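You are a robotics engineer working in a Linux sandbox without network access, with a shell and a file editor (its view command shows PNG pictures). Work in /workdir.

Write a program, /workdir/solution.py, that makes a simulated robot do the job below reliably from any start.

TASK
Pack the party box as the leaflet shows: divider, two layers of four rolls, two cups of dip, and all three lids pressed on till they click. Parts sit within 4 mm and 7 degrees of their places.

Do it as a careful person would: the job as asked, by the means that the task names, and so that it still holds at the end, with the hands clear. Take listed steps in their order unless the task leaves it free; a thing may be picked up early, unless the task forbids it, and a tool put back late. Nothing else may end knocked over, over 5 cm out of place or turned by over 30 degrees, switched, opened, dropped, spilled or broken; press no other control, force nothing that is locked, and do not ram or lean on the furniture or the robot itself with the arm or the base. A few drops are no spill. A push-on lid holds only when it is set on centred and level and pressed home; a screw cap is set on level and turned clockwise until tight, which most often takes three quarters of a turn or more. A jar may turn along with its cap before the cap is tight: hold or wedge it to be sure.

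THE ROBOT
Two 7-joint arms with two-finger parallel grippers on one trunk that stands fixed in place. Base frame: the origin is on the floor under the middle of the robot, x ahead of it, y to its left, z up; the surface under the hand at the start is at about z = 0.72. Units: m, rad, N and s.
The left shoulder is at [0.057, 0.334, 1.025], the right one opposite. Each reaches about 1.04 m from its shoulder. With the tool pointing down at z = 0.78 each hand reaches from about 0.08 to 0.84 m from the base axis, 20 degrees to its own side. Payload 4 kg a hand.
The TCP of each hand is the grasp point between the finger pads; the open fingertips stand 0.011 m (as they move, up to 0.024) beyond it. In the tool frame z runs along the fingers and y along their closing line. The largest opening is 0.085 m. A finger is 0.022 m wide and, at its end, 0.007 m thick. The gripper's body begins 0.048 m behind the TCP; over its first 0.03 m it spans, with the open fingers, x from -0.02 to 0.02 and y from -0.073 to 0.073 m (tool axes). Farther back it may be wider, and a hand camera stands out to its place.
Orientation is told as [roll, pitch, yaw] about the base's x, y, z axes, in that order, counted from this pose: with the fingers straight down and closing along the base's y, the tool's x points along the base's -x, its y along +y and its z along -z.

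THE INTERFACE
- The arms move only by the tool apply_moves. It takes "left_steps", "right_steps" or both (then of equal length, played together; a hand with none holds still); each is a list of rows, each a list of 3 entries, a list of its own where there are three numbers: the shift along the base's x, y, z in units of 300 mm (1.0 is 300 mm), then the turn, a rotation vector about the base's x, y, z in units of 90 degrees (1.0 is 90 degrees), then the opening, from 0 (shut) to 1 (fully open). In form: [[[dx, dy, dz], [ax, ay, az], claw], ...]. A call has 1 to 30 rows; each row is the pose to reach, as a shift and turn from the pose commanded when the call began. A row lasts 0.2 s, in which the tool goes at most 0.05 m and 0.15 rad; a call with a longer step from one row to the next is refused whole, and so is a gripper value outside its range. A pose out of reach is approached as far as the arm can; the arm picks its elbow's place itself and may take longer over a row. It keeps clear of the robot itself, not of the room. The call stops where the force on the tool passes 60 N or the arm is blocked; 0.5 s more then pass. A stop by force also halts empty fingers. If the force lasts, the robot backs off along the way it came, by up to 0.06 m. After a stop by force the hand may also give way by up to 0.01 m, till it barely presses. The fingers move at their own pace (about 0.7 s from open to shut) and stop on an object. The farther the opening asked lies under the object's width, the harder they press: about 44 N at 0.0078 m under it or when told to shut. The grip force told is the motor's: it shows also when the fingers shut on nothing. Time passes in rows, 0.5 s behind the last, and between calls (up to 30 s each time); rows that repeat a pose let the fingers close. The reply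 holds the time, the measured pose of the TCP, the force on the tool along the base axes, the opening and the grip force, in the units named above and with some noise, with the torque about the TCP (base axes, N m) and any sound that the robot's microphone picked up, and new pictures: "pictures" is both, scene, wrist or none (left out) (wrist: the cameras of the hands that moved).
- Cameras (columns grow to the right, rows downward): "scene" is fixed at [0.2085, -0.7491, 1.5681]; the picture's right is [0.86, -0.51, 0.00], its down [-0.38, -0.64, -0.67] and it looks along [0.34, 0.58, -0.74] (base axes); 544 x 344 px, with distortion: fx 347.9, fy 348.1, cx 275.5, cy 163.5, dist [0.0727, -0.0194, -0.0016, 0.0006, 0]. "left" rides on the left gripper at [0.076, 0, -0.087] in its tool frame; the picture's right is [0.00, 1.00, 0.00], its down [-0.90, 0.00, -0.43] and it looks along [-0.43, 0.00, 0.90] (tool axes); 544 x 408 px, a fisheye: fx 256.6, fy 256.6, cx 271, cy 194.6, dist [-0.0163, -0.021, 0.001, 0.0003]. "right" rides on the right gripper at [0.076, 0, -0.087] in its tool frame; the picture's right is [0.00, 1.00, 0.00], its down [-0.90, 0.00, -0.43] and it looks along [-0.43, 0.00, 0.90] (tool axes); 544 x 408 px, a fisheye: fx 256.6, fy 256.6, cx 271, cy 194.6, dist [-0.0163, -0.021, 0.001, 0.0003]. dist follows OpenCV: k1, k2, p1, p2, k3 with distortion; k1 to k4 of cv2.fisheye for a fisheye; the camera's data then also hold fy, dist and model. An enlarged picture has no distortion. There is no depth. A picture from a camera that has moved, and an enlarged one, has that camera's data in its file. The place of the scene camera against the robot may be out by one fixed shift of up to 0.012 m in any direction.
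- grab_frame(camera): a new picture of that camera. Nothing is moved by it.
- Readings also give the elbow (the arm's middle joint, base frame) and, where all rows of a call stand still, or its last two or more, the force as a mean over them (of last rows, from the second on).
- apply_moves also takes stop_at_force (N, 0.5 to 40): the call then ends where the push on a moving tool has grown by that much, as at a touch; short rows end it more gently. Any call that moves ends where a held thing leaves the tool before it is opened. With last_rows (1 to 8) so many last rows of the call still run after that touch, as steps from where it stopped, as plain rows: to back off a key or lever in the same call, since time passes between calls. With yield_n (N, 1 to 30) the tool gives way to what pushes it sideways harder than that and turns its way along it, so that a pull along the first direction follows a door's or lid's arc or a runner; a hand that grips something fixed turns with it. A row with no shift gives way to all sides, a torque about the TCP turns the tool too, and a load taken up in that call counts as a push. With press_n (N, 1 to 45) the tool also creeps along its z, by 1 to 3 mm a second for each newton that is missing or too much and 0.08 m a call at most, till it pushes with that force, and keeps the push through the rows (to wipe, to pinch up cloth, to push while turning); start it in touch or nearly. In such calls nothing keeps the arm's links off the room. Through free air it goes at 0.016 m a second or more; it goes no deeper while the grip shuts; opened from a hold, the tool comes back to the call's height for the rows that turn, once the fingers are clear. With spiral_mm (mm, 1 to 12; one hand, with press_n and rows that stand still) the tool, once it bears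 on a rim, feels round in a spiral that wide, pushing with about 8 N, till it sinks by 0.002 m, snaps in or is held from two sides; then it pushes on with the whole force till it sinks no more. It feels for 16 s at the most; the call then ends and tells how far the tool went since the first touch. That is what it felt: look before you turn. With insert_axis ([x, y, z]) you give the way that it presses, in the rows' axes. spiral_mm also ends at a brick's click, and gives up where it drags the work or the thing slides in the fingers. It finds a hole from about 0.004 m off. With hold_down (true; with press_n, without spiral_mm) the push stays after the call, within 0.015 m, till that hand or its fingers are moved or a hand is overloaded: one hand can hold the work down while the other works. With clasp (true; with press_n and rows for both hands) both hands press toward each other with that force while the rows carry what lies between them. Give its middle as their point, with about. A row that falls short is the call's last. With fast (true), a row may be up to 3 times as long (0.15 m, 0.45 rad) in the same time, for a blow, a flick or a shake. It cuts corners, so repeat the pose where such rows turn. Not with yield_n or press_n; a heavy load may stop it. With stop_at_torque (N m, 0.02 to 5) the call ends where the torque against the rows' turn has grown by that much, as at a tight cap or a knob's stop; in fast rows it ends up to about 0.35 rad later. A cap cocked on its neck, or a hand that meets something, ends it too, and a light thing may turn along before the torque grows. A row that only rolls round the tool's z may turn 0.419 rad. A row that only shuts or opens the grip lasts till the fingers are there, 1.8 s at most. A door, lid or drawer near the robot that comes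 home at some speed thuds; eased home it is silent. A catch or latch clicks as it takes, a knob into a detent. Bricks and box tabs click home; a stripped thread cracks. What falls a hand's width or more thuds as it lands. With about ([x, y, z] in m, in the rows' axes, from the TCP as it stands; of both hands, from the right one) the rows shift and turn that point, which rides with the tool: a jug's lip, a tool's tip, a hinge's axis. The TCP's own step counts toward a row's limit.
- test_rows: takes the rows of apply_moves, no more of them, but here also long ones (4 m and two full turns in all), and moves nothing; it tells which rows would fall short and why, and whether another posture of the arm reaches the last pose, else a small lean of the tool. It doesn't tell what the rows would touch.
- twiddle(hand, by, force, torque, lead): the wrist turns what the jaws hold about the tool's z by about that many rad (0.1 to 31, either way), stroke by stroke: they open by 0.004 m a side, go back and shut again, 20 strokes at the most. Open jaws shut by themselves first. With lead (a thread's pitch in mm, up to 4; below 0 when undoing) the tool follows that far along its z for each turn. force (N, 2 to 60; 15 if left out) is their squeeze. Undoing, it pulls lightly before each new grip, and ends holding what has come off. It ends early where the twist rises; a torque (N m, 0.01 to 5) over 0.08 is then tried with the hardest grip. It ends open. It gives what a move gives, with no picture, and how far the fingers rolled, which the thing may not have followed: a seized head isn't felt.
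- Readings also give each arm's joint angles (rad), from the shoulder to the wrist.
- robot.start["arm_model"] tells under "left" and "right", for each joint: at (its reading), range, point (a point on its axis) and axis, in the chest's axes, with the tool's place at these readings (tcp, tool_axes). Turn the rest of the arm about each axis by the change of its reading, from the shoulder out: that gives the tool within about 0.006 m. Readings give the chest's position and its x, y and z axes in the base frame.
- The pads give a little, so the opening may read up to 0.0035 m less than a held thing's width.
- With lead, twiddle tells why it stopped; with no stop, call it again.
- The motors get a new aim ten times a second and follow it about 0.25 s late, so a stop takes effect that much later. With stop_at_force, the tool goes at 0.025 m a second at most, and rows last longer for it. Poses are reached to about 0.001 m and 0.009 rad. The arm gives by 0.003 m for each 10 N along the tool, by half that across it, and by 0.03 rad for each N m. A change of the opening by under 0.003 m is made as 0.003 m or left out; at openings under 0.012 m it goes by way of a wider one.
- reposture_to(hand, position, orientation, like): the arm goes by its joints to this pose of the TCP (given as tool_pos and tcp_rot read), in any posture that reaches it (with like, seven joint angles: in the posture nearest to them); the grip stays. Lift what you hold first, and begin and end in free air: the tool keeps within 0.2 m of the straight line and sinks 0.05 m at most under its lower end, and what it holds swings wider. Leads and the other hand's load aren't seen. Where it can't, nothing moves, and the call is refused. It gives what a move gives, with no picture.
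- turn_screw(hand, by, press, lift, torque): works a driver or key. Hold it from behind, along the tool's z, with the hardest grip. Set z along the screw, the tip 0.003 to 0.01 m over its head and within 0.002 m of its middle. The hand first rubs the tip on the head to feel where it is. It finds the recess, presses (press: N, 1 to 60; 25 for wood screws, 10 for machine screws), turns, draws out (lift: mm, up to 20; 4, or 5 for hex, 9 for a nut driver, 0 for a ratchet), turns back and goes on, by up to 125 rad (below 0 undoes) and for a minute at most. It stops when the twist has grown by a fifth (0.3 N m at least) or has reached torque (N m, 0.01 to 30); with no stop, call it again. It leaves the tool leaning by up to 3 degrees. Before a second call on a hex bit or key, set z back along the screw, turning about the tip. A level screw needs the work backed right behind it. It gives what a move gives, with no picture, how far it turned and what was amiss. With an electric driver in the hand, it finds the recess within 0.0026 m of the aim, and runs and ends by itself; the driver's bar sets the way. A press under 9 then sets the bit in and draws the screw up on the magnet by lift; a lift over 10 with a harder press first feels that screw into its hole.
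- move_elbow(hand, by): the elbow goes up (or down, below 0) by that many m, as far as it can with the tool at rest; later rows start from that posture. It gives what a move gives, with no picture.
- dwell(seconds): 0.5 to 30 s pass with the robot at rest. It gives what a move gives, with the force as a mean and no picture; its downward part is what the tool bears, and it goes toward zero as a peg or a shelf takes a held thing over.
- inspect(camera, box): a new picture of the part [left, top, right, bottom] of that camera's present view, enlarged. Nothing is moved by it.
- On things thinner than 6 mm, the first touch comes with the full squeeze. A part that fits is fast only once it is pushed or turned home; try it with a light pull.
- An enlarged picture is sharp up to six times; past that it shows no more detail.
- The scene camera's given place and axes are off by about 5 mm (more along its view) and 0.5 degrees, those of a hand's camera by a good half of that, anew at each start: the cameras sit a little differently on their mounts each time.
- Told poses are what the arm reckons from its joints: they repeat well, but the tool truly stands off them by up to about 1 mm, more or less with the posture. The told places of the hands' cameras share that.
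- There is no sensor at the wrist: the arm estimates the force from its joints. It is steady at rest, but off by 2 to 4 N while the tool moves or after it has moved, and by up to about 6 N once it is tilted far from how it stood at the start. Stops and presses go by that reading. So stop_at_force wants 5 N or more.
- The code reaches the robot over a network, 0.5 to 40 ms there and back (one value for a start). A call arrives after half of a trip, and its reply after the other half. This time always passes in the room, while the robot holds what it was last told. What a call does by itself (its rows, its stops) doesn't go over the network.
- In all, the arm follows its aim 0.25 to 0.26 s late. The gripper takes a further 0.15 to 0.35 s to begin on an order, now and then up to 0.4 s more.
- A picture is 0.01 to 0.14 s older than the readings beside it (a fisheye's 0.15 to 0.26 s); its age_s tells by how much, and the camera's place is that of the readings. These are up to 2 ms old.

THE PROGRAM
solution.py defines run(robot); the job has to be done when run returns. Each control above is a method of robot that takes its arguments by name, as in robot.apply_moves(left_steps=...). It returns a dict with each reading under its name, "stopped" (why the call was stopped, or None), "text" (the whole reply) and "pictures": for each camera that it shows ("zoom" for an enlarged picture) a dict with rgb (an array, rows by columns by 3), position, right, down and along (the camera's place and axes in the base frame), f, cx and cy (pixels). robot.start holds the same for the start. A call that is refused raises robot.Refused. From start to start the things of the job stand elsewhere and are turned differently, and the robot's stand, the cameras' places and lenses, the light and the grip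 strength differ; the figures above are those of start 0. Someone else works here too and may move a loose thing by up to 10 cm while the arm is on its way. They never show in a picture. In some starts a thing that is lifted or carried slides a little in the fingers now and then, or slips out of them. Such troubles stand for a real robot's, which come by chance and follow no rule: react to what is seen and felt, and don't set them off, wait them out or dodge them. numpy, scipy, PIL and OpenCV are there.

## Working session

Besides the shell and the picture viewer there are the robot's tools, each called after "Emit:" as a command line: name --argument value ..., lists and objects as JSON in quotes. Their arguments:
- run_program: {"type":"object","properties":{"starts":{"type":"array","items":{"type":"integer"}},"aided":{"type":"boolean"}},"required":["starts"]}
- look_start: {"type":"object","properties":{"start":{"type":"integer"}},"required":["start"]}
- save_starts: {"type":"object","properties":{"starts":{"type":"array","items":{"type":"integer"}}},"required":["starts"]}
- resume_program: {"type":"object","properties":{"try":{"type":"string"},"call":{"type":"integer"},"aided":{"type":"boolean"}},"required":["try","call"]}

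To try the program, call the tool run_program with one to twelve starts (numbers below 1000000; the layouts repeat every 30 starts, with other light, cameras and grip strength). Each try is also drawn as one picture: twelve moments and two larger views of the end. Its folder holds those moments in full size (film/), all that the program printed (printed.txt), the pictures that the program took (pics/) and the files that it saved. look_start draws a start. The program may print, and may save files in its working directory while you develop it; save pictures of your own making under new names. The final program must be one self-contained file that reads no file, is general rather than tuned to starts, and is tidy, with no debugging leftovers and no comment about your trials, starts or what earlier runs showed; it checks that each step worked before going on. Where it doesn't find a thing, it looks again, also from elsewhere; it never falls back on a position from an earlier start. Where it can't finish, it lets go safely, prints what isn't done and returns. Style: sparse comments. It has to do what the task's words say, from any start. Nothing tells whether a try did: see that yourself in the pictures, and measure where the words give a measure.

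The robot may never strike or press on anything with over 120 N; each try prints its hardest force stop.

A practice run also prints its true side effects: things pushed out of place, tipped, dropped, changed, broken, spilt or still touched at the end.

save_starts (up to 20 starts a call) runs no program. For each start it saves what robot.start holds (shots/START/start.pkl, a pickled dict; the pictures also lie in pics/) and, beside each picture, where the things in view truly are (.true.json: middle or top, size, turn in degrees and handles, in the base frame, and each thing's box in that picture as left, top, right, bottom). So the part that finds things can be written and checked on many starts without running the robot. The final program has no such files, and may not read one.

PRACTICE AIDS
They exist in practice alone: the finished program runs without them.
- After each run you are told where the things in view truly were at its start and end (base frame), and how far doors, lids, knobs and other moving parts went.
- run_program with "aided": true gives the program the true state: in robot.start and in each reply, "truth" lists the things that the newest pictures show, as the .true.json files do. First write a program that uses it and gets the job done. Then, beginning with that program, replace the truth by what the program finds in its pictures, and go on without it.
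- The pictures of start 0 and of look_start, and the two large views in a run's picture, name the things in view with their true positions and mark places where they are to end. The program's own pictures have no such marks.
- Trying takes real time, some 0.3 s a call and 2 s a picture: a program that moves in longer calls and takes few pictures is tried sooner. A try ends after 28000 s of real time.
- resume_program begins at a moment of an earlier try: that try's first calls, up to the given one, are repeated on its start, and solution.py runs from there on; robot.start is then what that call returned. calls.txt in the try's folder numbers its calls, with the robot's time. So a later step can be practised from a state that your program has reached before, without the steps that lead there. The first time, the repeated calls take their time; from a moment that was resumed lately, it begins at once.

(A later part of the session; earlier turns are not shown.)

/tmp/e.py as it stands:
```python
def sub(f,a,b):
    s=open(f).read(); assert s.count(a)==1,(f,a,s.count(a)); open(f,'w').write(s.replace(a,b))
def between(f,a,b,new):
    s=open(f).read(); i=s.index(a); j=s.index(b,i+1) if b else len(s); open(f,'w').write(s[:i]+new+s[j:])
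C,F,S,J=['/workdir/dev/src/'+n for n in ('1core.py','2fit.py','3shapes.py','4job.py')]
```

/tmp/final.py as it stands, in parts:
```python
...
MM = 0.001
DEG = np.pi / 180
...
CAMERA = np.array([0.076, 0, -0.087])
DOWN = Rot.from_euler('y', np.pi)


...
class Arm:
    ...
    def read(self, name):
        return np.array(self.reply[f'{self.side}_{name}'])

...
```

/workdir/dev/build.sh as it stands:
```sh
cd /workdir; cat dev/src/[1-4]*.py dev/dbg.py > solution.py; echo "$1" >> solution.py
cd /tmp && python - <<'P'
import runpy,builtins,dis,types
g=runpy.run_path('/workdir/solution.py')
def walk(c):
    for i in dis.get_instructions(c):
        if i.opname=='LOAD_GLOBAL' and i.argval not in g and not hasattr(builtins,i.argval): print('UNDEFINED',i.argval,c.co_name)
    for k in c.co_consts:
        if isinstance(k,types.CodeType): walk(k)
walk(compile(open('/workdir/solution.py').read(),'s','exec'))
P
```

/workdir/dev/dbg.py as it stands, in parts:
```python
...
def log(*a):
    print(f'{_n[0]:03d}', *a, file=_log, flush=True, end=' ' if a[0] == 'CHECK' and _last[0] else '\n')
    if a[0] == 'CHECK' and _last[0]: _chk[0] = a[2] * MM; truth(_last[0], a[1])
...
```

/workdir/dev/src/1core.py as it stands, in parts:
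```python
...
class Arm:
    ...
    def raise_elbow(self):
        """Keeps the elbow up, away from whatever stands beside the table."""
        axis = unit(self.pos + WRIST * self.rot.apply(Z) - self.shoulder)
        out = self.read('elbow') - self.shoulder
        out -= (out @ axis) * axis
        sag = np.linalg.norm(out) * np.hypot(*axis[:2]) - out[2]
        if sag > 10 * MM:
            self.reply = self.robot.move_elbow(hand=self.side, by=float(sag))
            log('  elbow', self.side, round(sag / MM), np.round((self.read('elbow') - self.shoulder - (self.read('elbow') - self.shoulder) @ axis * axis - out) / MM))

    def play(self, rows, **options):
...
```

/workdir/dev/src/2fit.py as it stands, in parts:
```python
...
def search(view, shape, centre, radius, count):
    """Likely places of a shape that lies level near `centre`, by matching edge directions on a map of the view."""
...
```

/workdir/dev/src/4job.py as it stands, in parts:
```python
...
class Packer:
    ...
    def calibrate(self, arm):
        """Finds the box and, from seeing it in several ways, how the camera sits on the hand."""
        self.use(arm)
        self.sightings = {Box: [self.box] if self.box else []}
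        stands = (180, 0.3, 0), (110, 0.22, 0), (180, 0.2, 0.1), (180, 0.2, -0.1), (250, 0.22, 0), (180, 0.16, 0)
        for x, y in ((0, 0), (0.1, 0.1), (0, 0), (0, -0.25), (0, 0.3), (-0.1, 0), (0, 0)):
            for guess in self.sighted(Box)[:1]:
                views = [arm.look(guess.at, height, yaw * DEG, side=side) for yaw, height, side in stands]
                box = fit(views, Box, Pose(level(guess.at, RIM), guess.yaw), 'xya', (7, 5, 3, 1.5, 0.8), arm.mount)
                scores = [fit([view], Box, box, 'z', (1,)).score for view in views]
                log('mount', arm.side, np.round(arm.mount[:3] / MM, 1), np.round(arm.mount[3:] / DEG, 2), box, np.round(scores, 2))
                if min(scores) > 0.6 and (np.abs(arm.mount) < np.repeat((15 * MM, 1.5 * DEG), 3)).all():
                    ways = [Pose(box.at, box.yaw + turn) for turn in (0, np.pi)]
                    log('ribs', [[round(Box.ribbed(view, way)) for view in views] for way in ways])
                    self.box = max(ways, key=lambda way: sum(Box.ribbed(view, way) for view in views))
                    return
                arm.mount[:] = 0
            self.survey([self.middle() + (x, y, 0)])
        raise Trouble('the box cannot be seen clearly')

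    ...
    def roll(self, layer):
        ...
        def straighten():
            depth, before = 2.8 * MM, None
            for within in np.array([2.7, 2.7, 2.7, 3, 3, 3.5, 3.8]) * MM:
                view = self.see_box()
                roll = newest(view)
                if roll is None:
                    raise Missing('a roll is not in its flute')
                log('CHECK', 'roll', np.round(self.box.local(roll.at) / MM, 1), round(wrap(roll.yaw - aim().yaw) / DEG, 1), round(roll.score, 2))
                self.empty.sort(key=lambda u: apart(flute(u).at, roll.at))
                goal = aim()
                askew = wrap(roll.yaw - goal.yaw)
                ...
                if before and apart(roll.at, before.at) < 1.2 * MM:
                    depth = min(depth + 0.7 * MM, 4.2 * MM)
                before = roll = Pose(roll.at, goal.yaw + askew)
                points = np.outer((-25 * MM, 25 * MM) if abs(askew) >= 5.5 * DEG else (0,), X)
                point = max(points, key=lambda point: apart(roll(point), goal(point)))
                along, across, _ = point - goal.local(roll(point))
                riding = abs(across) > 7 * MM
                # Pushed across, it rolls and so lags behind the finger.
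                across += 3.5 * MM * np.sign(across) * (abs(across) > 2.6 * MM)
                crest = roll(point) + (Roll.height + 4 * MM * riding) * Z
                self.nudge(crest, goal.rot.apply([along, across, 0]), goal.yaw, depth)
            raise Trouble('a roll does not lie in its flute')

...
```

```bash
cd /workdir; for s in 84 129 122 114; do grep -E "posture|SHORT|STOP|mount" runs/059_start$s/log.txt | cut -c1-190; echo; done; grep -H mount runs/05*/log.txt | grep -E "21\.3|10\.6|11\.2" | cut -c1-200
```

```text
000 posture left [ 2.349 -0.223  2.197  1.613  0.185  1.398  2.969] [0.1329 0.3821 1.4359]
000 posture left [-0.119 -0.195  0.016  1.515 -0.094  1.127  0.148] [-0.0219  0.326   1.438 ] [-0.14 -0.19 -0.    1.51 -0.1   1.13  0.15] None
000 posture right [ 0.223  0.56  -0.386  1.203  0.204  1.415  2.555] [ 0.2771 -0.2872  1.383 ]
000 posture right [ 0.264  0.147  0.056  1.651 -0.007  1.344 -0.208] [ 0.1209 -0.3191  1.4411] [ 0.22  0.15 -0.    1.65  0.    1.34 -0.22] None
007 mount right [-1.   0.6  0.3] [-0.1  -0.04 -0.12] [429.6 -149.8 782.0 a89.9 s0.83] [1. 1. 1. 1. 1. 0.]
014 mount right [-1.4  1.6  0.8] [ 0.13 -0.   -0.05] [521.8 -136.4 782.0 a89.9 s1.00] [1. 1. 1. 1. 1. 1.]
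020 mount left [-0.7  1.  -0.5] [-0.45  0.11  0.06] [523.5 -137.2 782.0 a89.9 s1.00] [1. 1. 1. 1. 1. 1.]

000 posture left [-2.639 -0.253 -2.51   1.585 -0.154  1.354 -2.993] [0.1469 0.263  1.4312]
000 posture left [-0.145 -0.19  -0.003  1.506 -0.101  1.14   0.148] [-0.0198  0.3241  1.4379] [-0.14 -0.19 -0.    1.51 -0.1   1.13  0.15] None
000 posture right [ 0.133  0.506 -0.421  1.272  0.204  1.403  2.602] [ 0.261 -0.309  1.394]
000 posture right [ 0.264  0.148  0.054  1.653 -0.005  1.34  -0.208] [ 0.1221 -0.3188  1.4412] [ 0.21  0.15 -0.    1.65 -0.    1.34 -0.21] None
007 mount right [0.6 1.3 1.6] [-0.16 -0.19 -0.04] [522.1 -187.9 782.0 a93.1 s1.00] [1. 1. 1. 1. 1. 1.]
013 mount left [-3.2 -0.1  1.7] [-0.01 -0.19 -0.14] [519.9 -186.6 782.0 a93.1 s1.00] [1.   1.   1.   1.   0.98 1.  ]

000 posture left [ 2.601 -0.267  2.375  1.557  0.187  1.391  2.901] [0.16  0.371 1.432]
000 posture left [-0.094 -0.194  0.031  1.508 -0.086  1.136  0.134] [-0.021   0.3279  1.4381] [-0.14 -0.19 -0.    1.51 -0.1   1.13  0.15] None
000 posture right [ 0.339  0.387 -0.34   1.299  0.127  1.477  2.477] [ 0.2099 -0.2831  1.4152]
000 posture right [ 0.255  0.147  0.045  1.653 -0.007  1.34  -0.202] [ 0.1209 -0.3201  1.4411] [ 0.21  0.15  0.    1.65  0.    1.34 -0.21] None
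007 mount right [ 0.3  3.8 -3.6] [-0.02 -0.09  0.03] [435.4 -130.1 782.0 a89.9 s1.00] [1. 1. 1. 1. 1. 1.]
013 mount left [ 0.5 -1.3  1.1] [ 0.04 -0.21  0.13] [434.5 -129.7 782.0 a89.9 s1.00] [1. 1. 1. 1. 1. 1.]

000 posture left [-0.347  0.445 -0.459  1.494  0.202  1.25   3.002] [0.2259 0.3959 1.406 ]
000 posture left [-0.166 -0.192 -0.019  1.508 -0.106  1.138  0.157] [-0.02    0.3219  1.4379] [-0.14 -0.19 -0.    1.51 -0.1   1.13  0.15] None
000 posture right [ 0.244  0.579 -0.367  1.23   0.202  1.365  2.543] [ 0.2829 -0.2799  1.378 ]
000 posture right [ 0.246  0.15   0.037  1.649 -0.005  1.344 -0.206] [ 0.1229 -0.3201  1.4409] [ 0.21  0.15 -0.    1.65  0.    1.34 -0.21] None
007 mount right [ 0.2 -1.4 11.6] [ 0.23 -0.19 -0.11] [431.2 -149.6 782.0 a89.9 s1.00] [1. 1. 1. 1. 1. 1.]
013 mount left [0.5 0.6 1.3] [ 0.28 -0.11  0.39] [429.9 -148.9 782.0 a89.7 s1.00] [1.   1.   1.   0.99 1.   1.  ]

runs/051_start17/log.txt:013 mount left [-8.3 21.3  7.5] [-0.32 -0.67  0.85] [462.4 -117.9 782.0 a92.0 s0.99] [0.98 0.75 1.   1.   0.99 1.  ]
runs/053_start20/log.txt:007 mount right [ -2.6   0.4 -10.6] [-0.4  -0.12 -0.17] [534.1 -229.6 782.0 a90.0 s0.99] [1. 1. 1. 1. 1. 1.]
runs/056_start79/log.txt:007 mount right [  0.8   0.6 -11.2] [-0.02 -0.1  -0.26] [384.7 -180.0 782.0 a90.1 s1.00] [1. 1. 1. 1. 1. 1.]
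```

```bash
cd /workdir; cat > /tmp/a.py <<'E'
exec(open('/tmp/e.py').read())
sub(J,"(np.abs(arm.mount) < np.repeat((15 * MM, 1.5 * DEG), 3)).all():","(np.abs(arm.mount) < MOUNT_PLAY).all():")
sub(C,"DOWN = Rot.from_euler('y', np.pi)\n","MOUNT_PLAY = np.r_[14 * MM, 14 * MM, 25 * MM, np.full(3, 2 * DEG)]\nDOWN = Rot.from_euler('y', np.pi)\n")
E
python /tmp/a.py; cat dev/final.py; grep -E "CHECK|nudge| box |lay|==" runs/056_start77/log.txt | sed -n '1,52p' | cut -c1-150
```

```text
# final.py runs...: errors of the parts in the box frame, from the last pictures that list them
import sys,glob,pickle,numpy as np
P={'divider':[(-35,0,751)],'fluted liner':[(35,0,737),(35,0,763)],'fried party roll':[(u,0,z) for z in (736,762) for u in (-11.5,19.5,50.5,81.5)],
   'dip cup':[(-68.5,-29,742),(-68.5,29,742)],'cup lid':[(-68.5,-29,758),(-68.5,29,758)]}
for r in sys.argv[1:]:
  for d in sorted(glob.glob(f'/workdir/runs/{r}_*')):
    res={}
    for f in sorted(glob.glob(d+'/*.pkl')):
        t=pickle.load(open(f,'rb'))['truth'] or []
        b=[x for x in t if x['name']=='party box']
        if not b: continue
        a=np.radians(b[0]['yaw']+180); R=np.array([[np.cos(a),np.sin(a)],[-np.sin(a),np.cos(a)]])
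        for x in t:
            c=np.array(x['centre'])*1e3; uv=R@(c[:2]-np.array(b[0]['centre'][:2])*1e3)
            for i,p in enumerate(P.get(x['name'],[])):
                if np.hypot(*(uv-p[:2]))<12 and abs(c[2]-p[2])<5: res[x['name'],i]=uv-p[:2]
    print(d[14:],' | '.join(n.split()[-1]+' '+' '.join('%.1f,%.1f'%tuple(res[n,i])+('!' if np.hypot(*res[n,i])>3.2 else '') if (n,i) in res else '-' for i in range(len(P[n]))) for n in P if n!='cup lid'))
000 == finding the box 0.0
001 sighted box 2 [[472.2 -144.3 779.6 a93.0 s1.00], [575.2 -361.4 795.5 a90.2 s0.80]]
008 sighted box 1 [[566.8 -137.0 780.1 a93.4 s1.00]]
020 == divider 63.2
029 CHECK divider [-35.4   0.3  -4. ] [ 0.   0.  -0.1] 0.81 true (-35 -1 -31 a0 t0)
029 == liner 1 140.6
034 CHECK liner [ 34.4  -0.5 -32.4] [-0.5 -0.1 -0.1] 0.96 true (34 -1 -45 a0 t0)
034 == roll 1 of layer 1 173.7
037   lay [ 18.7  -0.5 -22.2]
038 CHECK roll [ 17.1  -1.1 -46. ] -0.2 1.0 true (17 -2 -46 a0 t24)
038 == roll 2 of layer 1 206.4
041   lay [ 50.7   0.9 -22.5]
042 CHECK roll [ 51.2   2.1 -46. ] -0.2 1.0 true (50 1 -46 a0 t0)
042 == roll 3 of layer 1 242.6
045   lay [ 74.1  -0.3 -21.5]
046 CHECK roll [ 82.7   1.6 -46. ] 0.1 1.0 true (82 1 -46 a1 t29)
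046 == roll 4 of layer 1 284.8
049   lay [ -7.5  -0.1 -22.3]
050 CHECK roll [-11.4   1.1 -46. ] 0.5 1.0 true (-11 -0 -46 a1 t36)
050 == liner 2 320.7
055 CHECK liner [35.6  0.6 -6.5] [-0.3 -0.2  0. ] 0.94 true (36 0 -19 a0 t0) (34 -1 -45 a1 t0)
055 == roll 1 of layer 2 347.7
058   box [1.16 0.1 ] 0.09 0.98
058   lay [19.7 -1.9  5.9]
059 CHECK roll [ 18.9   2.5 -20. ] -2.8 1.0 true (19 2 -20 a-2 t36) (16 -2 -46 a1 t30)
059 == roll 2 of layer 2 382.0
062   lay [50.1  0.9  5.3]
063 CHECK roll [ 51.7   1.5 -20. ] -0.7 1.0 true (52 0 -20 a0 t0) (51 1 -46 a0 t0)
063 == roll 3 of layer 2 417.9
066   box [-1.06 -0.12] -0.0 0.93
066   lay [81.2  0.6  4.9]
067 CHECK roll [ 80.2   2.8 -20. ] 0.1 1.0 true (80 2 -20 a1 t0) (82 1 -46 a1 t36)
068   nudge [ 1.3 -2.8] touch -2.1 False [-0.1 -0.8 -0.1]
069 CHECK roll [ 82.    0.4 -20. ] 0.0 0.93 true (81 -0 -20 a1 t0) (81 1 -46 a1 t36)
069 == roll 4 of layer 2 468.2
072   lay [-11.1   0.    3.6]
073 CHECK roll [-10.1   1.2 -20. ] -0.6 1.0 true (-11 -0 -20 a0 t0) (-12 -0 -46 a1 t36)
073 == cup 1 501.7
080 == cup 2 538.0
087 == cup lid 1 568.9
100 == cup lid 2 637.0
113 == box lid 686.4
113 sighted box lid 1 [[405.6 -385.5 747.9 a90.1 s0.90]]
114 search box lid 0.19 [406.8 -387.1 747.9 a90.2 s0.80] [[406.9 -386.4 749.4 a90.1 s0.99]]
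115 near box lid [406.5 -386.6 749.0 a90.1 s0.84] [-0.3 -0.2 -0.4] pitch 0
118 CHECK box lid [ 0.3 -2.1 17.3] [-0.  1.  0.] 1.0 true
119   box [-0.61  1.81] -0.13 1.0
120 CHECK box lid [ 1.1 -2.8 17.1] [0.  0.4 0. ] 1.0 true
```

```bash
cd /workdir; python - <<'E'
import glob,re,numpy as np
FL=np.array([-11.5,19.5,50.5,81.5]); first=[]
for f in sorted(glob.glob('runs/05[0456]*/log.txt')):
    prev=None;nud=None
    for l in open(f):
        if '==' in l: prev=None;nud=None
        if 'nudge' in l: nud=l.split('nudge')[1].strip()[:32]
        if 'CHECK roll' in l:
            p=np.fromstring(re.search(r'\[([^\]]*)\]',l).group(1),sep=' '); e=np.array([p[0]-FL[np.abs(FL-p[0]).argmin()],p[1]])
            if prev is None: first.append(np.r_[e,p[2]])
            elif nud: print(f[5:17],np.round(prev,1),nud,'->',np.round(e,1),p[2])
            prev=e;nud=None
first=np.array(first); d=np.hypot(first[:,0],first[:,1]); print(len(d),[(t,int((d>t).sum())) for t in (1.5,2,2.2,2.4,2.7,3.5)])
E
```

```text
050_start10/ [2.8 0. ] [-6.3 -0. ] touch -2.1 False [0. -> [-0.9  0.1] -46.0
050_start10/ [-2.7  1.2] [ 6.2 -1.2] touch -1.6 False [ 0 -> [-2.  -0.1] -20.0
050_start15/ [2.  2.7] [-2.1 -2.7] touch -2.0 False [ 0 -> [-2.1  0.8] -46.0
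050_start19/ [2.5 1.5] [-2.5 -1.5] touch -2.4 False [ 0 -> [2.  0.9] -46.0
050_start9/l [0.1 3.9] [-0.1 -3.9] touch -1.9 False [-0 -> [0.2 1. ] -46.0
050_start9/l [-2.2  2. ] [ 2.2 -2. ] touch -1.7 False [-0 -> [-1.2  0.6] -46.0
050_start9/l [3.  2.6] [-6.5 -2.6] touch -1.5 False [0. -> [-0.3  1.1] -20.0
054_start50/ [1.7 3.1] [-1.7 -3.1] touch -1.6 False [ 0 -> [-1.5  1.7] -46.0
054_start50/ [0.5 2.8] [-0.5 -2.7] touch -2.1 False [ 0 -> [0.2 0.9] -46.0
054_start50/ [0.  2.7] [-0.  -2.7] touch -2.0 False [-3 -> [0.4 0.2] -20.0
054_start53/ [1.5 3.8] [-1.5 -3.8] touch -1.9 False [-0 -> [0.1 0.8] -20.0
054_start54/ [ 1.  -2.7] [-1.   2.7] touch -1.8 False [0. -> [ 0.3 -0.6] -46.0
054_start54/ [0.1 3.7] [-0.1 -3.7] touch -1.7 False [-0 -> [0.  0.2] -20.0
054_start55/ [2.2 4.2] [-2.2 -4.2] touch -2.0 False [ 1 -> [1.1 1.4] -46.0
054_start55/ [3.4 0.3] [-6.9 -0.3] touch -1.7 False [ 2 -> [-0.8  0.1] -20.0
054_start55/ [3.2 0.2] [-6.7 -0.2] touch -1.9 False [0. -> [3.  0.7] -20.0
054_start55/ [3.  0.7] [-6.5 -0.7] touch -2.5 False [1. -> [ 0.6 -0. ] -20.0
054_start56/ [1.3 2.7] [-1.3 -2.7] touch -2.0 False [ 1 -> [0.6 0.9] -46.0
054_start57/ [-2.  5.] [ 2. -5.] touch -2.1 False [-1.9 -> [-0.6  0.7] -20.0
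054_start58/ [-0.2  2.9] [ 0.2 -2.9] touch -1.8 False [-0 -> [0.1 0.3] -46.0
054_start62/ [-2.2  2.9] [ 2.2 -2.9] touch -1.9 False [-0 -> [-0.8  1. ] -46.0
054_start62/ [-2.8 -0.4] [6.3 0.5] touch -2.6 False [ 0.1 -> [ 0.2 -0.1] -20.0
054_start62/ [3.  0.2] [-6.5 -0.2] touch -2.1 False [ 0 -> [2.6 0.2] -20.0
054_start64/ [-2.6 -2.5] [6.2 2.5] touch -1.8 False [-0.6 -> [ 1.3 -0.4] -46.0
054_start64/ [-1.2  3.6] [ 1.2 -3.6] touch -2.1 False [0. -> [-0.1  0.6] -20.0
055_start61/ [-0.5  3.4] [ 0.5 -3.4] touch -1.8 False [-0 -> [-0.4  1.8] -46.0
055_start61/ [ 3.2 -1.2] [-6.7  1.2] touch -2.1 False [-1 -> [-0.9 -1.1] -46.0
055_start65/ [2.3 3.8] [-2.3 -3.8] touch -1.8 False [-0 -> [1.1 0.8] -46.0
055_start65/ [ 3.1 -0.2] [-6.6  0.2] touch -1.6 False [1. -> [-0.9 -0. ] -46.0
055_start66/ [-0.1  3.3] [ 0.1 -3.3] touch -2.6 False [ 0 -> [-0.1 -0.2] -20.0
055_start67/ [3.1 1.2] [-6.6 -1.2] touch -1.6 False [-1 -> [2.9 1. ] -46.0
055_start67/ [2.9 1. ] [-6.4 -1. ] touch -2.3 False [ 0 -> [2.7 0.7] -46.0
055_start67/ [2.7 0.7] [-6.2 -0.7] touch -2.3 False [-0 -> [2.7 0.7] -46.0
055_start67/ [-1.6  2.5] [ 1.6 -2.5] touch -1.6 False [-1 -> [-0.9  1.6] -46.0
055_start67/ [ 3.1 -0.5] [-6.6  0.5] touch -1.5 False [-2 -> [-0.5  0.3] -20.0
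055_start68/ [2.5 2.6] [-2.5 -2.6] touch -2.0 False [-0 -> [-0.3  0.6] -46.0
055_start68/ [3.1 1.6] [-6.6 -1.6] touch -2.2 False [ 0 -> [-1.4  0.5] -46.0
055_start69/ [ 2.8 -1. ] [-6.3  1. ] touch -2.5 False [-0 -> [-1.3 -0.4] -46.0
055_start70/ [0.9 2.8] [-0.9 -2.8] touch -1.9 False [ 1 -> [0.2 0.7] -20.0
055_start72/ [-0.4  3.5] [ 0.4 -3.5] touch -1.9 False [ 1 -> [0.4 0.7] -46.0
056_start77/ [-1.3  2.8] [ 1.3 -2.8] touch -2.1 False [-0 -> [0.5 0.4] -20.0
056_start79/ [3.7 0.5] [-7.2 -0.5] touch -1.8 False [ 3 -> [-0.3  0.1] -46.0
056_start79/ [ 3.1 -0.6] [-6.6  0.6] touch -1.8 False [ 2 -> [-1.   0.1] -20.0
056_start81/ [3.2 0.2] [-6.7 -0.2] touch -2.0 False [ 2 -> [2.8 0.2] -46.0
056_start81/ [2.8 0.2] [-6.3 -0.2] touch -2.6 False [2. -> [2.6 0.4] -46.0
056_start81/ [1.8 2.8] [-1.8 -2.8] touch -2.2 False [2. -> [1.3 1.5] -46.0
056_start81/ [1.7 4.3] [-1.7 -4.3] touch -2.1 False [-1 -> [0.2 0.2] -20.0
056_start83/ [ 0.2 -3.1] [-0.2  3.1] touch -1.7 False [1. -> [ 0.2 -0.1] -46.0
056_start84/ [2.6 6.1] [-2.5 -6.1] touch -1.9 False [1. -> [-1.1  0.2] -20.0
056_start85/ [-1.7  2.4] [ 1.7 -2.4] touch -1.8 False [1. -> [-0.5  1.1] -20.0
330 [(1.5, 155), (2, 101), (2.2, 76), (2.4, 63), (2.7, 45), (3.5, 16)]
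```

```bash
cd /workdir; cat > /tmp/a.py <<'E'
exec(open('/tmp/e.py').read())
sub(J,"np.array([2.7, 2.7, 2.7, 3, 3, 3.5, 3.8])","np.array([2.3, 2.5, 2.7, 3, 3, 3.5, 3.8])")
sub(J,"(abs(across) > 2.6 * MM)","(abs(across) > 2.1 * MM)")
sub(C,"""            log('  elbow', self.side, round(sag / MM), np.round((self.read('elbow') - self.shoulder - (self.read('elbow') - self.shoulder) @ axis * axis - out) / MM))
""","""            log('  elbow', self.side, round(sag / MM), self.read('joint angles'), self.reply['stopped'])
""")
E
python /tmp/a.py; grep -l blocked runs/0[45]*/log.txt; bash dev/build.sh ""; cat dev/odd.sh
```

```text
# odd.sh run: the lines of the logs that are out of the ordinary
cd /workdir; for d in runs/${1}_*; do echo "## $d"; python - $d/log.txt <<'P'
import sys,re
step=''
for l in open(sys.argv[1]):
    l=l.rstrip(); w=l.split()
    if len(w)<2: continue
    k=w[1]; show=True
    if k=='==': step=' '.join(w[2:-1]); continue
    if k in('top','elbow','ribs','mount','release'): show=False
    if k=='sighted': show=w[-1]=='[]' and w[0]>'015'
    if k=='grip': show=False
    if k=='near': show=float(re.search(r's(\d\.\d+)',l)[1])<0.85
    if k=='search': show='liner' not in l and 'box lid' not in l or l.endswith('[]')
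    if k=='STOP': show='as much as was asked' not in l
    if k=='HEARD': show='snap' not in l and 'click' not in l
    if k=='try': show=w[-1]!='in' or w[2]!='0.0'
    if k=='lowered': show=abs(float(w[2]))>2
    if k=='CHECK':
        s=re.sub(r' true.*','',l); show=float(s.split()[-1])<0.85
    if k in('cup','lid'): show=float(w[-1])<0.85
    if show: print(f'{step[:4]}{step[4:].replace(" of layer ","/")}:',re.sub(r' +',' ',l)[:150])
P
done
```

Emit:
run_program --starts '[84,120,129,86,87,88,89,90,91,92,93,94]' --aided true

```text
start 84: the program ran to its end; ended at 799 s after 635 calls; force stops 0; side effects: none; picture: runs/060_start84/film.png
truly, at the start (base frame, m): party box middle [0.43, -0.15, 0.751], turned -90.0 degrees; divider middle [0.355, -0.537, 0.751], turned -90.0 degrees; fluted liner middle [0.518, -0.345, 0.737], turned -90.0 degrees; fried party roll middle [0.517, 0.275, 0.734], turned 0.0 degrees; fried party roll middle [0.517, 0.22, 0.734], turned 0.0 degrees; fried party roll middle [0.517, 0.165, 0.734], turned 0.0 degrees; fried party roll middle [0.517, 0.11, 0.734], turned 0.0 degrees; fluted liner middle [0.518, -0.495, 0.737], turned -90.0 degrees; fried party roll middle [0.41, 0.275, 0.734], turned 0.0 degrees; fried party roll middle [0.41, 0.22, 0.734], turned 0.0 degrees; fried party roll middle [0.41, 0.165, 0.734], turned 0.0 degrees; fried party roll middle [0.41, 0.11, 0.734], turned 0.0 degrees; dip cup middle [0.318, 0.269, 0.742], turned -90.0 degrees; dip cup middle [0.318, 0.196, 0.742], turned -90.0 degrees; cup lid middle [0.318, 0.123, 0.728], turned -90.0 degrees; cup lid middle [0.318, 0.05, 0.728], turned -90.0 degrees
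truly, at the end (base frame, m): party box middle [0.433, -0.149, 0.751], turned -90.0 degrees; divider middle [0.433, -0.184, 0.751], turned -90.0 degrees; fried party roll middle [0.433, -0.163, 0.762], turned 0.0 degrees; fried party roll middle [0.432, -0.1, 0.762], turned -1.0 degrees; fluted liner middle [0.434, -0.115, 0.763], turned -90.0 degrees; fried party roll middle [0.432, -0.068, 0.762], turned 0.0 degrees; fried party roll middle [0.433, -0.13, 0.762], turned 0.0 degrees; dip cup middle [0.404, -0.217, 0.742], turned -90.0 degrees; dip cup middle [0.463, -0.217, 0.742], turned -135.0 degrees; cup lid middle [0.404, -0.217, 0.758], turned -44.0 degrees; cup lid middle [0.463, -0.217, 0.758], turned -45.0 degrees; party box lid middle [0.433, -0.149, 0.789], turned -90.0 degrees
The box is packed and all three lids clicked.

start 120: the program ran to its end; ended at 722 s after 562 calls; force stops 0; side effects: none; picture: runs/060_start120/film.png
truly, at the start (base frame, m): party box middle [0.577, -0.144, 0.751], turned -84.0 degrees; divider middle [0.505, -0.537, 0.751], turned -90.0 degrees; fluted liner middle [0.668, -0.345, 0.737], turned -90.0 degrees; fried party roll middle [0.667, 0.275, 0.734], turned 0.0 degrees; fried party roll middle [0.667, 0.22, 0.734], turned 0.0 degrees; fried party roll middle [0.667, 0.165, 0.734], turned 0.0 degrees; fried party roll middle [0.667, 0.11, 0.734], turned 0.0 degrees; fluted liner middle [0.668, -0.495, 0.737], turned -90.0 degrees; fried party roll middle [0.56, 0.275, 0.734], turned 0.0 degrees; fried party roll middle [0.56, 0.22, 0.734], turned 0.0 degrees; fried party roll middle [0.56, 0.165, 0.734], turned 0.0 degrees; fried party roll middle [0.56, 0.11, 0.734], turned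 0.0 degrees; dip cup middle [0.468, 0.269, 0.742], turned -90.0 degrees; dip cup middle [0.468, 0.196, 0.742], turned -90.0 degrees; cup lid middle [0.468, 0.123, 0.728], turned -90.0 degrees; cup lid middle [0.468, 0.05, 0.728], turned -90.0 degrees
truly, at the end (base frame, m): party box middle [0.58, -0.144, 0.751], turned -83.0 degrees; divider middle [0.585, -0.178, 0.751], turned -83.0 degrees; fluted liner middle [0.576, -0.108, 0.763], turned -83.0 degrees; fried party roll middle [0.581, -0.156, 0.762], turned 7.0 degrees; fried party roll middle [0.574, -0.094, 0.762], turned 7.0 degrees; fluted liner middle [0.576, -0.109, 0.737], turned -82.0 degrees; fried party roll middle [0.57, -0.064, 0.762], turned 6.0 degrees; fried party roll middle [0.579, -0.125, 0.762], turned 7.0 degrees; dip cup middle [0.56, -0.214, 0.742], turned -128.0 degrees; dip cup middle [0.619, -0.208, 0.742], turned -49.0 degrees; cup lid middle [0.56, -0.214, 0.758], turned -83.0 degrees; cup lid middle [0.619, -0.208, 0.758], turned -27.0 degrees; party box lid middle [0.58, -0.144, 0.789], turned -83.0 degrees
The box is packed and all three lids clicked.

start 129: the program ran to its end; ended at 815 s after 639 calls; force stops 0; side effects: none; picture: runs/060_start129/film.png
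truly, at the start (base frame, m): party box middle [0.522, -0.188, 0.751], turned -87.0 degrees; divider middle [0.455, -0.587, 0.751], turned -90.0 degrees; fluted liner middle [0.618, -0.395, 0.737], turned -90.0 degrees; fried party roll middle [0.603, 0.234, 0.734], turned 0.0 degrees; fried party roll middle [0.603, 0.179, 0.734], turned 0.0 degrees; fried party roll middle [0.603, 0.124, 0.734], turned 0.0 degrees; fried party roll middle [0.603, 0.069, 0.734], turned 0.0 degrees; fluted liner middle [0.618, -0.545, 0.737], turned -90.0 degrees; fried party roll middle [0.496, 0.234, 0.734], turned 0.0 degrees; fried party roll middle [0.496, 0.179, 0.734], turned 0.0 degrees; fried party roll middle [0.496, 0.124, 0.734], turned 0.0 degrees; fried party roll middle [0.496, 0.069, 0.734], turned 0.0 degrees; dip cup middle [0.404, 0.227, 0.742], turned -90.0 degrees; dip cup middle [0.404, 0.154, 0.742], turned -90.0 degrees; cup lid middle [0.404, 0.081, 0.728], turned -90.0 degrees; cup lid middle [0.405, 0.008, 0.728], turned -90.0 degrees
truly, at the end (base frame, m): party box middle [0.524, -0.188, 0.751], turned -87.0 degrees; divider middle [0.526, -0.223, 0.751], turned -87.0 degrees; fluted liner middle [0.522, -0.152, 0.737], turned -86.0 degrees; fried party roll middle [0.525, -0.199, 0.762], turned 3.0 degrees; fried party roll middle [0.521, -0.139, 0.762], turned 3.0 degrees; fried party roll middle [0.525, -0.169, 0.762], turned 3.0 degrees; fluted liner middle [0.521, -0.152, 0.763], turned -87.0 degrees; fried party roll middle [0.519, -0.108, 0.762], turned 3.0 degrees; dip cup middle [0.498, -0.258, 0.742], turned -87.0 degrees; dip cup middle [0.557, -0.253, 0.742], turned -132.0 degrees; cup lid middle [0.557, -0.253, 0.758], turned -41.0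 degrees; cup lid middle [0.498, -0.258, 0.758], turned -28.0 degrees; party box lid middle [0.524, -0.188, 0.789], turned -87.0 degrees
The box is packed and all three lids clicked.

start 86: the program ran to its end; ended at 801 s after 642 calls; force stops 0; side effects: none; picture: runs/060_start86/film.png
truly, at the start (base frame, m): party box middle [0.535, -0.28, 0.751], turned -90.0 degrees; divider middle [0.455, -0.687, 0.751], turned -90.0 degrees; fluted liner middle [0.618, -0.495, 0.737], turned -90.0 degrees; fried party roll middle [0.617, 0.125, 0.734], turned 0.0 degrees; fried party roll middle [0.617, 0.07, 0.734], turned 0.0 degrees; fried party roll middle [0.617, 0.015, 0.734], turned 0.0 degrees; fried party roll middle [0.617, -0.04, 0.734], turned 0.0 degrees; fluted liner middle [0.618, -0.645, 0.737], turned -90.0 degrees; fried party roll middle [0.51, 0.125, 0.734], turned 0.0 degrees; fried party roll middle [0.51, 0.07, 0.734], turned 0.0 degrees; fried party roll middle [0.51, 0.015, 0.734], turned 0.0 degrees; fried party roll middle [0.51, -0.04, 0.734], turned 0.0 degrees; dip cup middle [0.418, 0.119, 0.742], turned -90.0 degrees; dip cup middle [0.418, 0.046, 0.742], turned -90.0 degrees; cup lid middle [0.418, -0.027, 0.728], turned -90.0 degrees; cup lid middle [0.418, -0.1, 0.728], turned -90.0 degrees
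truly, at the end (base frame, m): party box middle [0.538, -0.279, 0.751], turned -90.0 degrees; divider middle [0.537, -0.315, 0.751], turned -90.0 degrees; fluted liner middle [0.535, -0.244, 0.737], turned -90.0 degrees; fried party roll middle [0.539, -0.29, 0.762], turned 1.0 degrees; fried party roll middle [0.538, -0.23, 0.762], turned -1.0 degrees; fried party roll middle [0.537, -0.291, 0.736], turned 0.0 degrees; fried party roll middle [0.537, -0.23, 0.736], turned 1.0 degrees; fluted liner middle [0.535, -0.245, 0.763], turned -90.0 degrees; fried party roll middle [0.536, -0.199, 0.762], turned 0.0 degrees; fried party roll middle [0.538, -0.26, 0.762], turned 0.0 degrees; fried party roll middle [0.536, -0.196, 0.736], turned 0.0 degrees; fried party roll middle [0.539, -0.261, 0.736], turned 0.0 degrees; dip cup middle [0.569, -0.347, 0.742], turned -141.0 degrees; dip cup middle [0.509, -0.348, 0.742], turned -55.0 degrees; cup lid middle [0.509, -0.348, 0.758], turned -120.0 degrees; cup lid middle [0.569, -0.347, 0.758], turned -45.0 degrees
The box is packed and all three lids clicked.

start 87: the program ran to its end; ended at 718 s after 580 calls; force stops 0; side effects: none; picture: runs/060_start87/film.png
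truly, at the start (base frame, m): party box middle [0.43, -0.089, 0.751], turned -90.0 degrees; divider middle [0.355, -0.487, 0.751], turned -90.0 degrees; fluted liner middle [0.518, -0.295, 0.737], turned -90.0 degrees; fried party roll middle [0.503, 0.32, 0.734], turned 2.0 degrees; fried party roll middle [0.505, 0.265, 0.734], turned 2.0 degrees; fried party roll middle [0.506, 0.21, 0.734], turned 2.0 degrees; fried party roll middle [0.508, 0.155, 0.734], turned 2.0 degrees; fluted liner middle [0.518, -0.445, 0.737], turned -90.0 degrees; fried party roll middle [0.396, 0.317, 0.734], turned 2.0 degrees; fried party roll middle [0.398, 0.262, 0.734], turned 2.0 degrees; fried party roll middle [0.399, 0.207, 0.734], turned 2.0 degrees; fried party roll middle [0.401, 0.152, 0.734], turned 2.0 degrees; dip cup middle [0.304, 0.308, 0.742], turned -88.0 degrees; dip cup middle [0.306, 0.235, 0.742], turned -88.0 degrees; cup lid middle [0.309, 0.162, 0.728], turned -88.0 degrees; cup lid middle [0.311, 0.089, 0.728], turned -88.0 degrees
truly, at the end (base frame, m): party box middle [0.431, -0.088, 0.751], turned -90.0 degrees; divider middle [0.431, -0.123, 0.751], turned -90.0 degrees; fluted liner middle [0.43, -0.054, 0.763], turned -90.0 degrees; fried party roll middle [0.432, -0.1, 0.762], turned -1.0 degrees; fried party roll middle [0.431, -0.039, 0.762], turned -1.0 degrees; fried party roll middle [0.432, -0.069, 0.762], turned 0.0 degrees; fluted liner middle [0.432, -0.053, 0.737], turned -90.0 degrees; fried party roll middle [0.431, -0.008, 0.762], turned 0.0 degrees; dip cup middle [0.402, -0.156, 0.742], turned -55.0 degrees; dip cup middle [0.461, -0.156, 0.742], turned -133.0 degrees; cup lid middle [0.461, -0.156, 0.758], turned -133.0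 degrees; cup lid middle [0.402, -0.156, 0.758], turned -43.0 degrees; party box lid middle [0.431, -0.088, 0.789], turned -90.0 degrees
The box is packed and all three lids clicked.

start 88: the program ran to its end; ended at 800 s after 642 calls; force stops 0; side effects: none; picture: runs/060_start88/film.png
truly, at the start (base frame, m): party box middle [0.535, -0.18, 0.751], turned -90.0 degrees; divider middle [0.461, -0.575, 0.751], turned -88.0 degrees; fluted liner middle [0.617, -0.377, 0.737], turned -88.0 degrees; fried party roll middle [0.614, 0.235, 0.734], turned 1.0 degrees; fried party roll middle [0.615, 0.18, 0.734], turned 1.0 degrees; fried party roll middle [0.615, 0.125, 0.734], turned 1.0 degrees; fried party roll middle [0.616, 0.07, 0.734], turned 1.0 degrees; fluted liner middle [0.622, -0.527, 0.737], turned -88.0 degrees; fried party roll middle [0.507, 0.234, 0.734], turned 1.0 degrees; fried party roll middle [0.508, 0.179, 0.734], turned 1.0 degrees; fried party roll middle [0.508, 0.124, 0.734], turned 1.0 degrees; fried party roll middle [0.509, 0.069, 0.734], turned 1.0 degrees; dip cup middle [0.415, 0.226, 0.742], turned -89.0 degrees; dip cup middle [0.416, 0.153, 0.742], turned -89.0 degrees; cup lid middle [0.417, 0.08, 0.728], turned -89.0 degrees; cup lid middle [0.418, 0.007, 0.728], turned -89.0 degrees
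truly, at the end (base frame, m): party box middle [0.538, -0.179, 0.751], turned -90.0 degrees; divider middle [0.538, -0.214, 0.751], turned -90.0 degrees; fluted liner middle [0.537, -0.143, 0.737], turned -90.0 degrees; fried party roll middle [0.537, -0.191, 0.762], turned 1.0 degrees; fried party roll middle [0.537, -0.13, 0.762], turned 0.0 degrees; fried party roll middle [0.539, -0.162, 0.762], turned 1.0 degrees; fluted liner middle [0.536, -0.147, 0.763], turned -90.0 degrees; fried party roll middle [0.536, -0.1, 0.762], turned 0.0 degrees; dip cup middle [0.509, -0.247, 0.742], turned -89.0 degrees; dip cup middle [0.568, -0.247, 0.742], turned -54.0 degrees; cup lid middle [0.568, -0.247, 0.758], turned -44.0 degrees; cup lid middle [0.509, -0.247, 0.758], turned -147.0 degrees; party box lid middle [0.538, -0.179, 0.789], turned -89.0 degrees
The box is packed and all three lids clicked.

start 89: the program ran to its end; ended at 729 s after 580 calls; force stops 0; side effects: none; picture: runs/060_start89/film.png
truly, at the start (base frame, m): party box middle [0.384, -0.278, 0.751], turned -93.0 degrees; divider middle [0.305, -0.687, 0.751], turned -90.0 degrees; fluted liner middle [0.468, -0.495, 0.737], turned -90.0 degrees; fried party roll middle [0.467, 0.125, 0.734], turned 0.0 degrees; fried party roll middle [0.467, 0.07, 0.734], turned 0.0 degrees; fried party roll middle [0.467, 0.015, 0.734], turned 0.0 degrees; fried party roll middle [0.467, -0.04, 0.734], turned 0.0 degrees; fluted liner middle [0.468, -0.645, 0.737], turned -90.0 degrees; fried party roll middle [0.36, 0.125, 0.734], turned 0.0 degrees; fried party roll middle [0.36, 0.07, 0.734], turned 0.0 degrees; fried party roll middle [0.36, 0.015, 0.734], turned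 0.0 degrees; fried party roll middle [0.36, -0.04, 0.734], turned 0.0 degrees; dip cup middle [0.268, 0.119, 0.742], turned -90.0 degrees; dip cup middle [0.268, 0.046, 0.742], turned -90.0 degrees; cup lid middle [0.268, -0.027, 0.728], turned -90.0 degrees; cup lid middle [0.268, -0.1, 0.728], turned -90.0 degrees
truly, at the end (base frame, m): party box middle [0.386, -0.278, 0.751], turned -93.0 degrees; divider middle [0.384, -0.313, 0.751], turned -93.0 degrees; fluted liner middle [0.388, -0.243, 0.763], turned -93.0 degrees; fried party roll middle [0.385, -0.29, 0.762], turned -3.0 degrees; fried party roll middle [0.389, -0.229, 0.762], turned -3.0 degrees; fried party roll middle [0.386, -0.291, 0.736], turned -3.0 degrees; fried party roll middle [0.388, -0.228, 0.736], turned -3.0 degrees; fluted liner middle [0.387, -0.242, 0.737], turned -93.0 degrees; fried party roll middle [0.389, -0.199, 0.762], turned -3.0 degrees; fried party roll middle [0.387, -0.258, 0.762], turned -3.0 degrees; fried party roll middle [0.39, -0.198, 0.736], turned -3.0 degrees; fried party roll middle [0.387, -0.26, 0.736], turned -3.0 degrees; dip cup middle [0.354, -0.344, 0.742], turned -82.0 degrees; dip cup middle [0.413, -0.348, 0.742], turned -59.0 degrees; cup lid middle [0.413, -0.348, 0.758], turned -48.0 degrees; cup lid middle [0.354, -0.344, 0.758], turned -34.0 degrees
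The box is packed and all three lids clicked.

start 90: the program ran to its end; ended at 697 s after 559 calls; force stops 0; side effects: none; picture: runs/060_start90/film.png
truly, at the start (base frame, m): party box middle [0.577, -0.144, 0.751], turned -84.0 degrees; divider middle [0.505, -0.537, 0.751], turned -90.0 degrees; fluted liner middle [0.668, -0.345, 0.737], turned -90.0 degrees; fried party roll middle [0.667, 0.275, 0.734], turned 0.0 degrees; fried party roll middle [0.667, 0.22, 0.734], turned 0.0 degrees; fried party roll middle [0.667, 0.165, 0.734], turned 0.0 degrees; fried party roll middle [0.667, 0.11, 0.734], turned 0.0 degrees; fluted liner middle [0.668, -0.495, 0.737], turned -90.0 degrees; fried party roll middle [0.56, 0.275, 0.734], turned 0.0 degrees; fried party roll middle [0.56, 0.22, 0.734], turned 0.0 degrees; fried party roll middle [0.56, 0.165, 0.734], turned 0.0 degrees; fried party roll middle [0.56, 0.11, 0.734], turned 0.0 degrees; dip cup middle [0.468, 0.269, 0.742], turned -90.0 degrees; dip cup middle [0.468, 0.196, 0.742], turned -90.0 degrees; cup lid middle [0.468, 0.123, 0.728], turned -90.0 degrees; cup lid middle [0.468, 0.05, 0.728], turned -90.0 degrees
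truly, at the end (base frame, m): party box middle [0.58, -0.143, 0.751], turned -83.0 degrees; divider middle [0.584, -0.177, 0.751], turned -83.0 degrees; fluted liner middle [0.576, -0.108, 0.737], turned -84.0 degrees; fried party roll middle [0.584, -0.154, 0.762], turned 6.0 degrees; fried party roll middle [0.575, -0.094, 0.762], turned 7.0 degrees; fluted liner middle [0.576, -0.109, 0.763], turned -83.0 degrees; fried party roll middle [0.57, -0.064, 0.762], turned 7.0 degrees; fried party roll middle [0.577, -0.125, 0.762], turned 7.0 degrees; dip cup middle [0.559, -0.214, 0.742], turned -117.0 degrees; dip cup middle [0.618, -0.207, 0.742], turned -117.0 degrees; cup lid middle [0.618, -0.207, 0.758], turned -52.0 degrees; cup lid middle [0.559, -0.214, 0.758], turned -25.0 degrees; party box lid middle [0.58, -0.143, 0.789], turned -83.0 degrees
The box is packed and all three lids clicked.

start 91: the program ran to its end; ended at 708 s after 569 calls; force stops 0; side effects: none; picture: runs/060_start91/film.png
truly, at the start (base frame, m): party box middle [0.435, -0.28, 0.751], turned -90.0 degrees; divider middle [0.357, -0.677, 0.751], turned -90.0 degrees; fluted liner middle [0.521, -0.486, 0.737], turned -90.0 degrees; fried party roll middle [0.518, 0.125, 0.734], turned -2.0 degrees; fried party roll middle [0.516, 0.07, 0.734], turned -2.0 degrees; fried party roll middle [0.515, 0.015, 0.734], turned -2.0 degrees; fried party roll middle [0.513, -0.04, 0.734], turned -2.0 degrees; fluted liner middle [0.52, -0.636, 0.737], turned -90.0 degrees; fried party roll middle [0.411, 0.128, 0.734], turned -2.0 degrees; fried party roll middle [0.409, 0.073, 0.734], turned -2.0 degrees; fried party roll middle [0.408, 0.018, 0.734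], turned -2.0 degrees; fried party roll middle [0.406, -0.037, 0.734], turned -2.0 degrees; dip cup middle [0.319, 0.125, 0.742], turned -92.0 degrees; dip cup middle [0.317, 0.052, 0.742], turned -92.0 degrees; cup lid middle [0.314, -0.021, 0.728], turned -92.0 degrees; cup lid middle [0.312, -0.094, 0.728], turned -92.0 degrees
truly, at the end (base frame, m): party box middle [0.438, -0.283, 0.751], turned -94.0 degrees; divider middle [0.435, -0.318, 0.751], turned -94.0 degrees; fluted liner middle [0.44, -0.248, 0.763], turned -94.0 degrees; fried party roll middle [0.436, -0.294, 0.762], turned -4.0 degrees; fried party roll middle [0.44, -0.235, 0.762], turned -4.0 degrees; fried party roll middle [0.437, -0.296, 0.736], turned -4.0 degrees; fried party roll middle [0.442, -0.234, 0.736], turned -4.0 degrees; fluted liner middle [0.442, -0.248, 0.737], turned -94.0 degrees; fried party roll middle [0.443, -0.203, 0.762], turned -4.0 degrees; fried party roll middle [0.44, -0.264, 0.762], turned -4.0 degrees; fried party roll middle [0.444, -0.2, 0.736], turned -4.0 degrees; fried party roll middle [0.441, -0.263, 0.736], turned -4.0 degrees; dip cup middle [0.404, -0.35, 0.742], turned -101.0 degrees; dip cup middle [0.463, -0.353, 0.742], turned -129.0 degrees; cup lid middle [0.463, -0.353, 0.758], turned -51.0 degrees; cup lid middle [0.404, -0.35, 0.758], turned -38.0 degrees
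The box is packed and all three lids clicked.

start 92: the program ran to its end; ended at 725 s after 577 calls; force stops 0; side effects: none; picture: runs/060_start92/film.png
truly, at the start (base frame, m): party box middle [0.435, -0.13, 0.751], turned -90.0 degrees; divider middle [0.355, -0.537, 0.751], turned -90.0 degrees; fluted liner middle [0.518, -0.345, 0.737], turned -90.0 degrees; fried party roll middle [0.519, 0.276, 0.734], turned -1.0 degrees; fried party roll middle [0.518, 0.221, 0.734], turned -1.0 degrees; fried party roll middle [0.517, 0.166, 0.734], turned -1.0 degrees; fried party roll middle [0.515, 0.111, 0.734], turned -1.0 degrees; fluted liner middle [0.518, -0.495, 0.737], turned -90.0 degrees; fried party roll middle [0.412, 0.279, 0.734], turned -1.0 degrees; fried party roll middle [0.411, 0.224, 0.734], turned -1.0 degrees; fried party roll middle [0.41, 0.169, 0.734], turned -1.0 degrees; fried party roll middle [0.408, 0.114, 0.734], turned -1.0 degrees; dip cup middle [0.32, 0.275, 0.742], turned -91.0 degrees; dip cup middle [0.318, 0.202, 0.742], turned -91.0 degrees; cup lid middle [0.317, 0.129, 0.728], turned -91.0 degrees; cup lid middle [0.315, 0.056, 0.728], turned -91.0 degrees
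truly, at the end (base frame, m): party box middle [0.436, -0.129, 0.751], turned -90.0 degrees; divider middle [0.437, -0.165, 0.751], turned -90.0 degrees; fluted liner middle [0.437, -0.094, 0.763], turned -90.0 degrees; fried party roll middle [0.437, -0.14, 0.762], turned 0.0 degrees; fried party roll middle [0.437, -0.079, 0.762], turned -1.0 degrees; fluted liner middle [0.436, -0.094, 0.737], turned -89.0 degrees; fried party roll middle [0.436, -0.049, 0.762], turned 0.0 degrees; fried party roll middle [0.436, -0.11, 0.762], turned 0.0 degrees; dip cup middle [0.407, -0.198, 0.742], turned -92.0 degrees; dip cup middle [0.466, -0.197, 0.742], turned -137.0 degrees; cup lid middle [0.407, -0.198, 0.758], turned -137.0 degrees; cup lid middle [0.466, -0.197, 0.758], turned -33.0 degrees; party box lid middle [0.436, -0.129, 0.789], turned -90.0 degrees
The box is packed and all three lids clicked.

start 93: the program ran to its end; ended at 789 s after 625 calls; force stops 0; side effects: none; picture: runs/060_start93/film.png
truly, at the start (base frame, m): party box middle [0.385, -0.13, 0.751], turned -90.0 degrees; divider middle [0.307, -0.529, 0.751], turned -88.0 degrees; fluted liner middle [0.464, -0.332, 0.737], turned -88.0 degrees; fried party roll middle [0.458, 0.274, 0.734], turned 1.0 degrees; fried party roll middle [0.459, 0.219, 0.734], turned 1.0 degrees; fried party roll middle [0.46, 0.164, 0.734], turned 1.0 degrees; fried party roll middle [0.461, 0.109, 0.734], turned 1.0 degrees; fluted liner middle [0.468, -0.482, 0.737], turned -88.0 degrees; fried party roll middle [0.351, 0.273, 0.734], turned 1.0 degrees; fried party roll middle [0.352, 0.218, 0.734], turned 1.0 degrees; fried party roll middle [0.353, 0.163, 0.734],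 turned 1.0 degrees; fried party roll middle [0.354, 0.108, 0.734], turned 1.0 degrees; dip cup middle [0.259, 0.266, 0.742], turned -89.0 degrees; dip cup middle [0.26, 0.193, 0.742], turned -89.0 degrees; cup lid middle [0.261, 0.12, 0.728], turned -89.0 degrees; cup lid middle [0.262, 0.047, 0.728], turned -89.0 degrees
truly, at the end (base frame, m): party box middle [0.387, -0.13, 0.751], turned -90.0 degrees; divider middle [0.388, -0.165, 0.751], turned -90.0 degrees; fluted liner middle [0.386, -0.096, 0.737], turned -90.0 degrees; fried party roll middle [0.387, -0.05, 0.762], turned 0.0 degrees; fried party roll middle [0.388, -0.111, 0.762], turned 0.0 degrees; fluted liner middle [0.387, -0.094, 0.763], turned -90.0 degrees; fried party roll middle [0.387, -0.08, 0.762], turned 0.0 degrees; fried party roll middle [0.387, -0.141, 0.762], turned 0.0 degrees; dip cup middle [0.358, -0.199, 0.742], turned -82.0 degrees; dip cup middle [0.417, -0.198, 0.742], turned -56.0 degrees; cup lid middle [0.417, -0.198, 0.758], turned -33.0 degrees; cup lid middle [0.358, -0.199, 0.758], turned -44.0 degrees; party box lid middle [0.387, -0.13, 0.789], turned -90.0 degrees
The box is packed and all three lids clicked.

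start 94: the program ran to its end; ended at 744 s after 591 calls; force stops 0; side effects: none; picture: runs/060_start94/film.png
truly, at the start (base frame, m): party box middle [0.522, -0.181, 0.751], turned -94.0 degrees; divider middle [0.455, -0.587, 0.751], turned -90.0 degrees; fluted liner middle [0.618, -0.395, 0.737], turned -90.0 degrees; fried party roll middle [0.601, 0.216, 0.734], turned 2.0 degrees; fried party roll middle [0.603, 0.161, 0.734], turned 2.0 degrees; fried party roll middle [0.605, 0.106, 0.734], turned 2.0 degrees; fried party roll middle [0.607, 0.051, 0.734], turned 2.0 degrees; fluted liner middle [0.618, -0.545, 0.737], turned -90.0 degrees; fried party roll middle [0.494, 0.212, 0.734], turned 2.0 degrees; fried party roll middle [0.496, 0.157, 0.734], turned 2.0 degrees; fried party roll middle [0.498, 0.102, 0.734], turned 2.0 degrees; fried party roll middle [0.5, 0.047, 0.734], turned 2.0 degrees; dip cup middle [0.402, 0.203, 0.742], turned -88.0 degrees; dip cup middle [0.405, 0.13, 0.742], turned -88.0 degrees; cup lid middle [0.408, 0.057, 0.728], turned -88.0 degrees; cup lid middle [0.41, -0.016, 0.728], turned -88.0 degrees
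truly, at the end (base frame, m): party box middle [0.525, -0.181, 0.751], turned -94.0 degrees; divider middle [0.523, -0.216, 0.751], turned -94.0 degrees; fluted liner middle [0.527, -0.146, 0.737], turned -94.0 degrees; fried party roll middle [0.523, -0.194, 0.762], turned -4.0 degrees; fried party roll middle [0.529, -0.101, 0.762], turned -4.0 degrees; fried party roll middle [0.527, -0.131, 0.762], turned -4.0 degrees; fluted liner middle [0.527, -0.148, 0.763], turned -94.0 degrees; fried party roll middle [0.526, -0.163, 0.762], turned -3.0 degrees; dip cup middle [0.492, -0.248, 0.742], turned -91.0 degrees; dip cup middle [0.551, -0.251, 0.742], turned -131.0 degrees; cup lid middle [0.492, -0.248, 0.758], turned -46.0 degrees; cup lid middle [0.551, -0.251, 0.758], turned -46.0 degrees; party box lid middle [0.525, -0.181, 0.789], turned -94.0 degrees
The box is packed and all three lids clicked.
```

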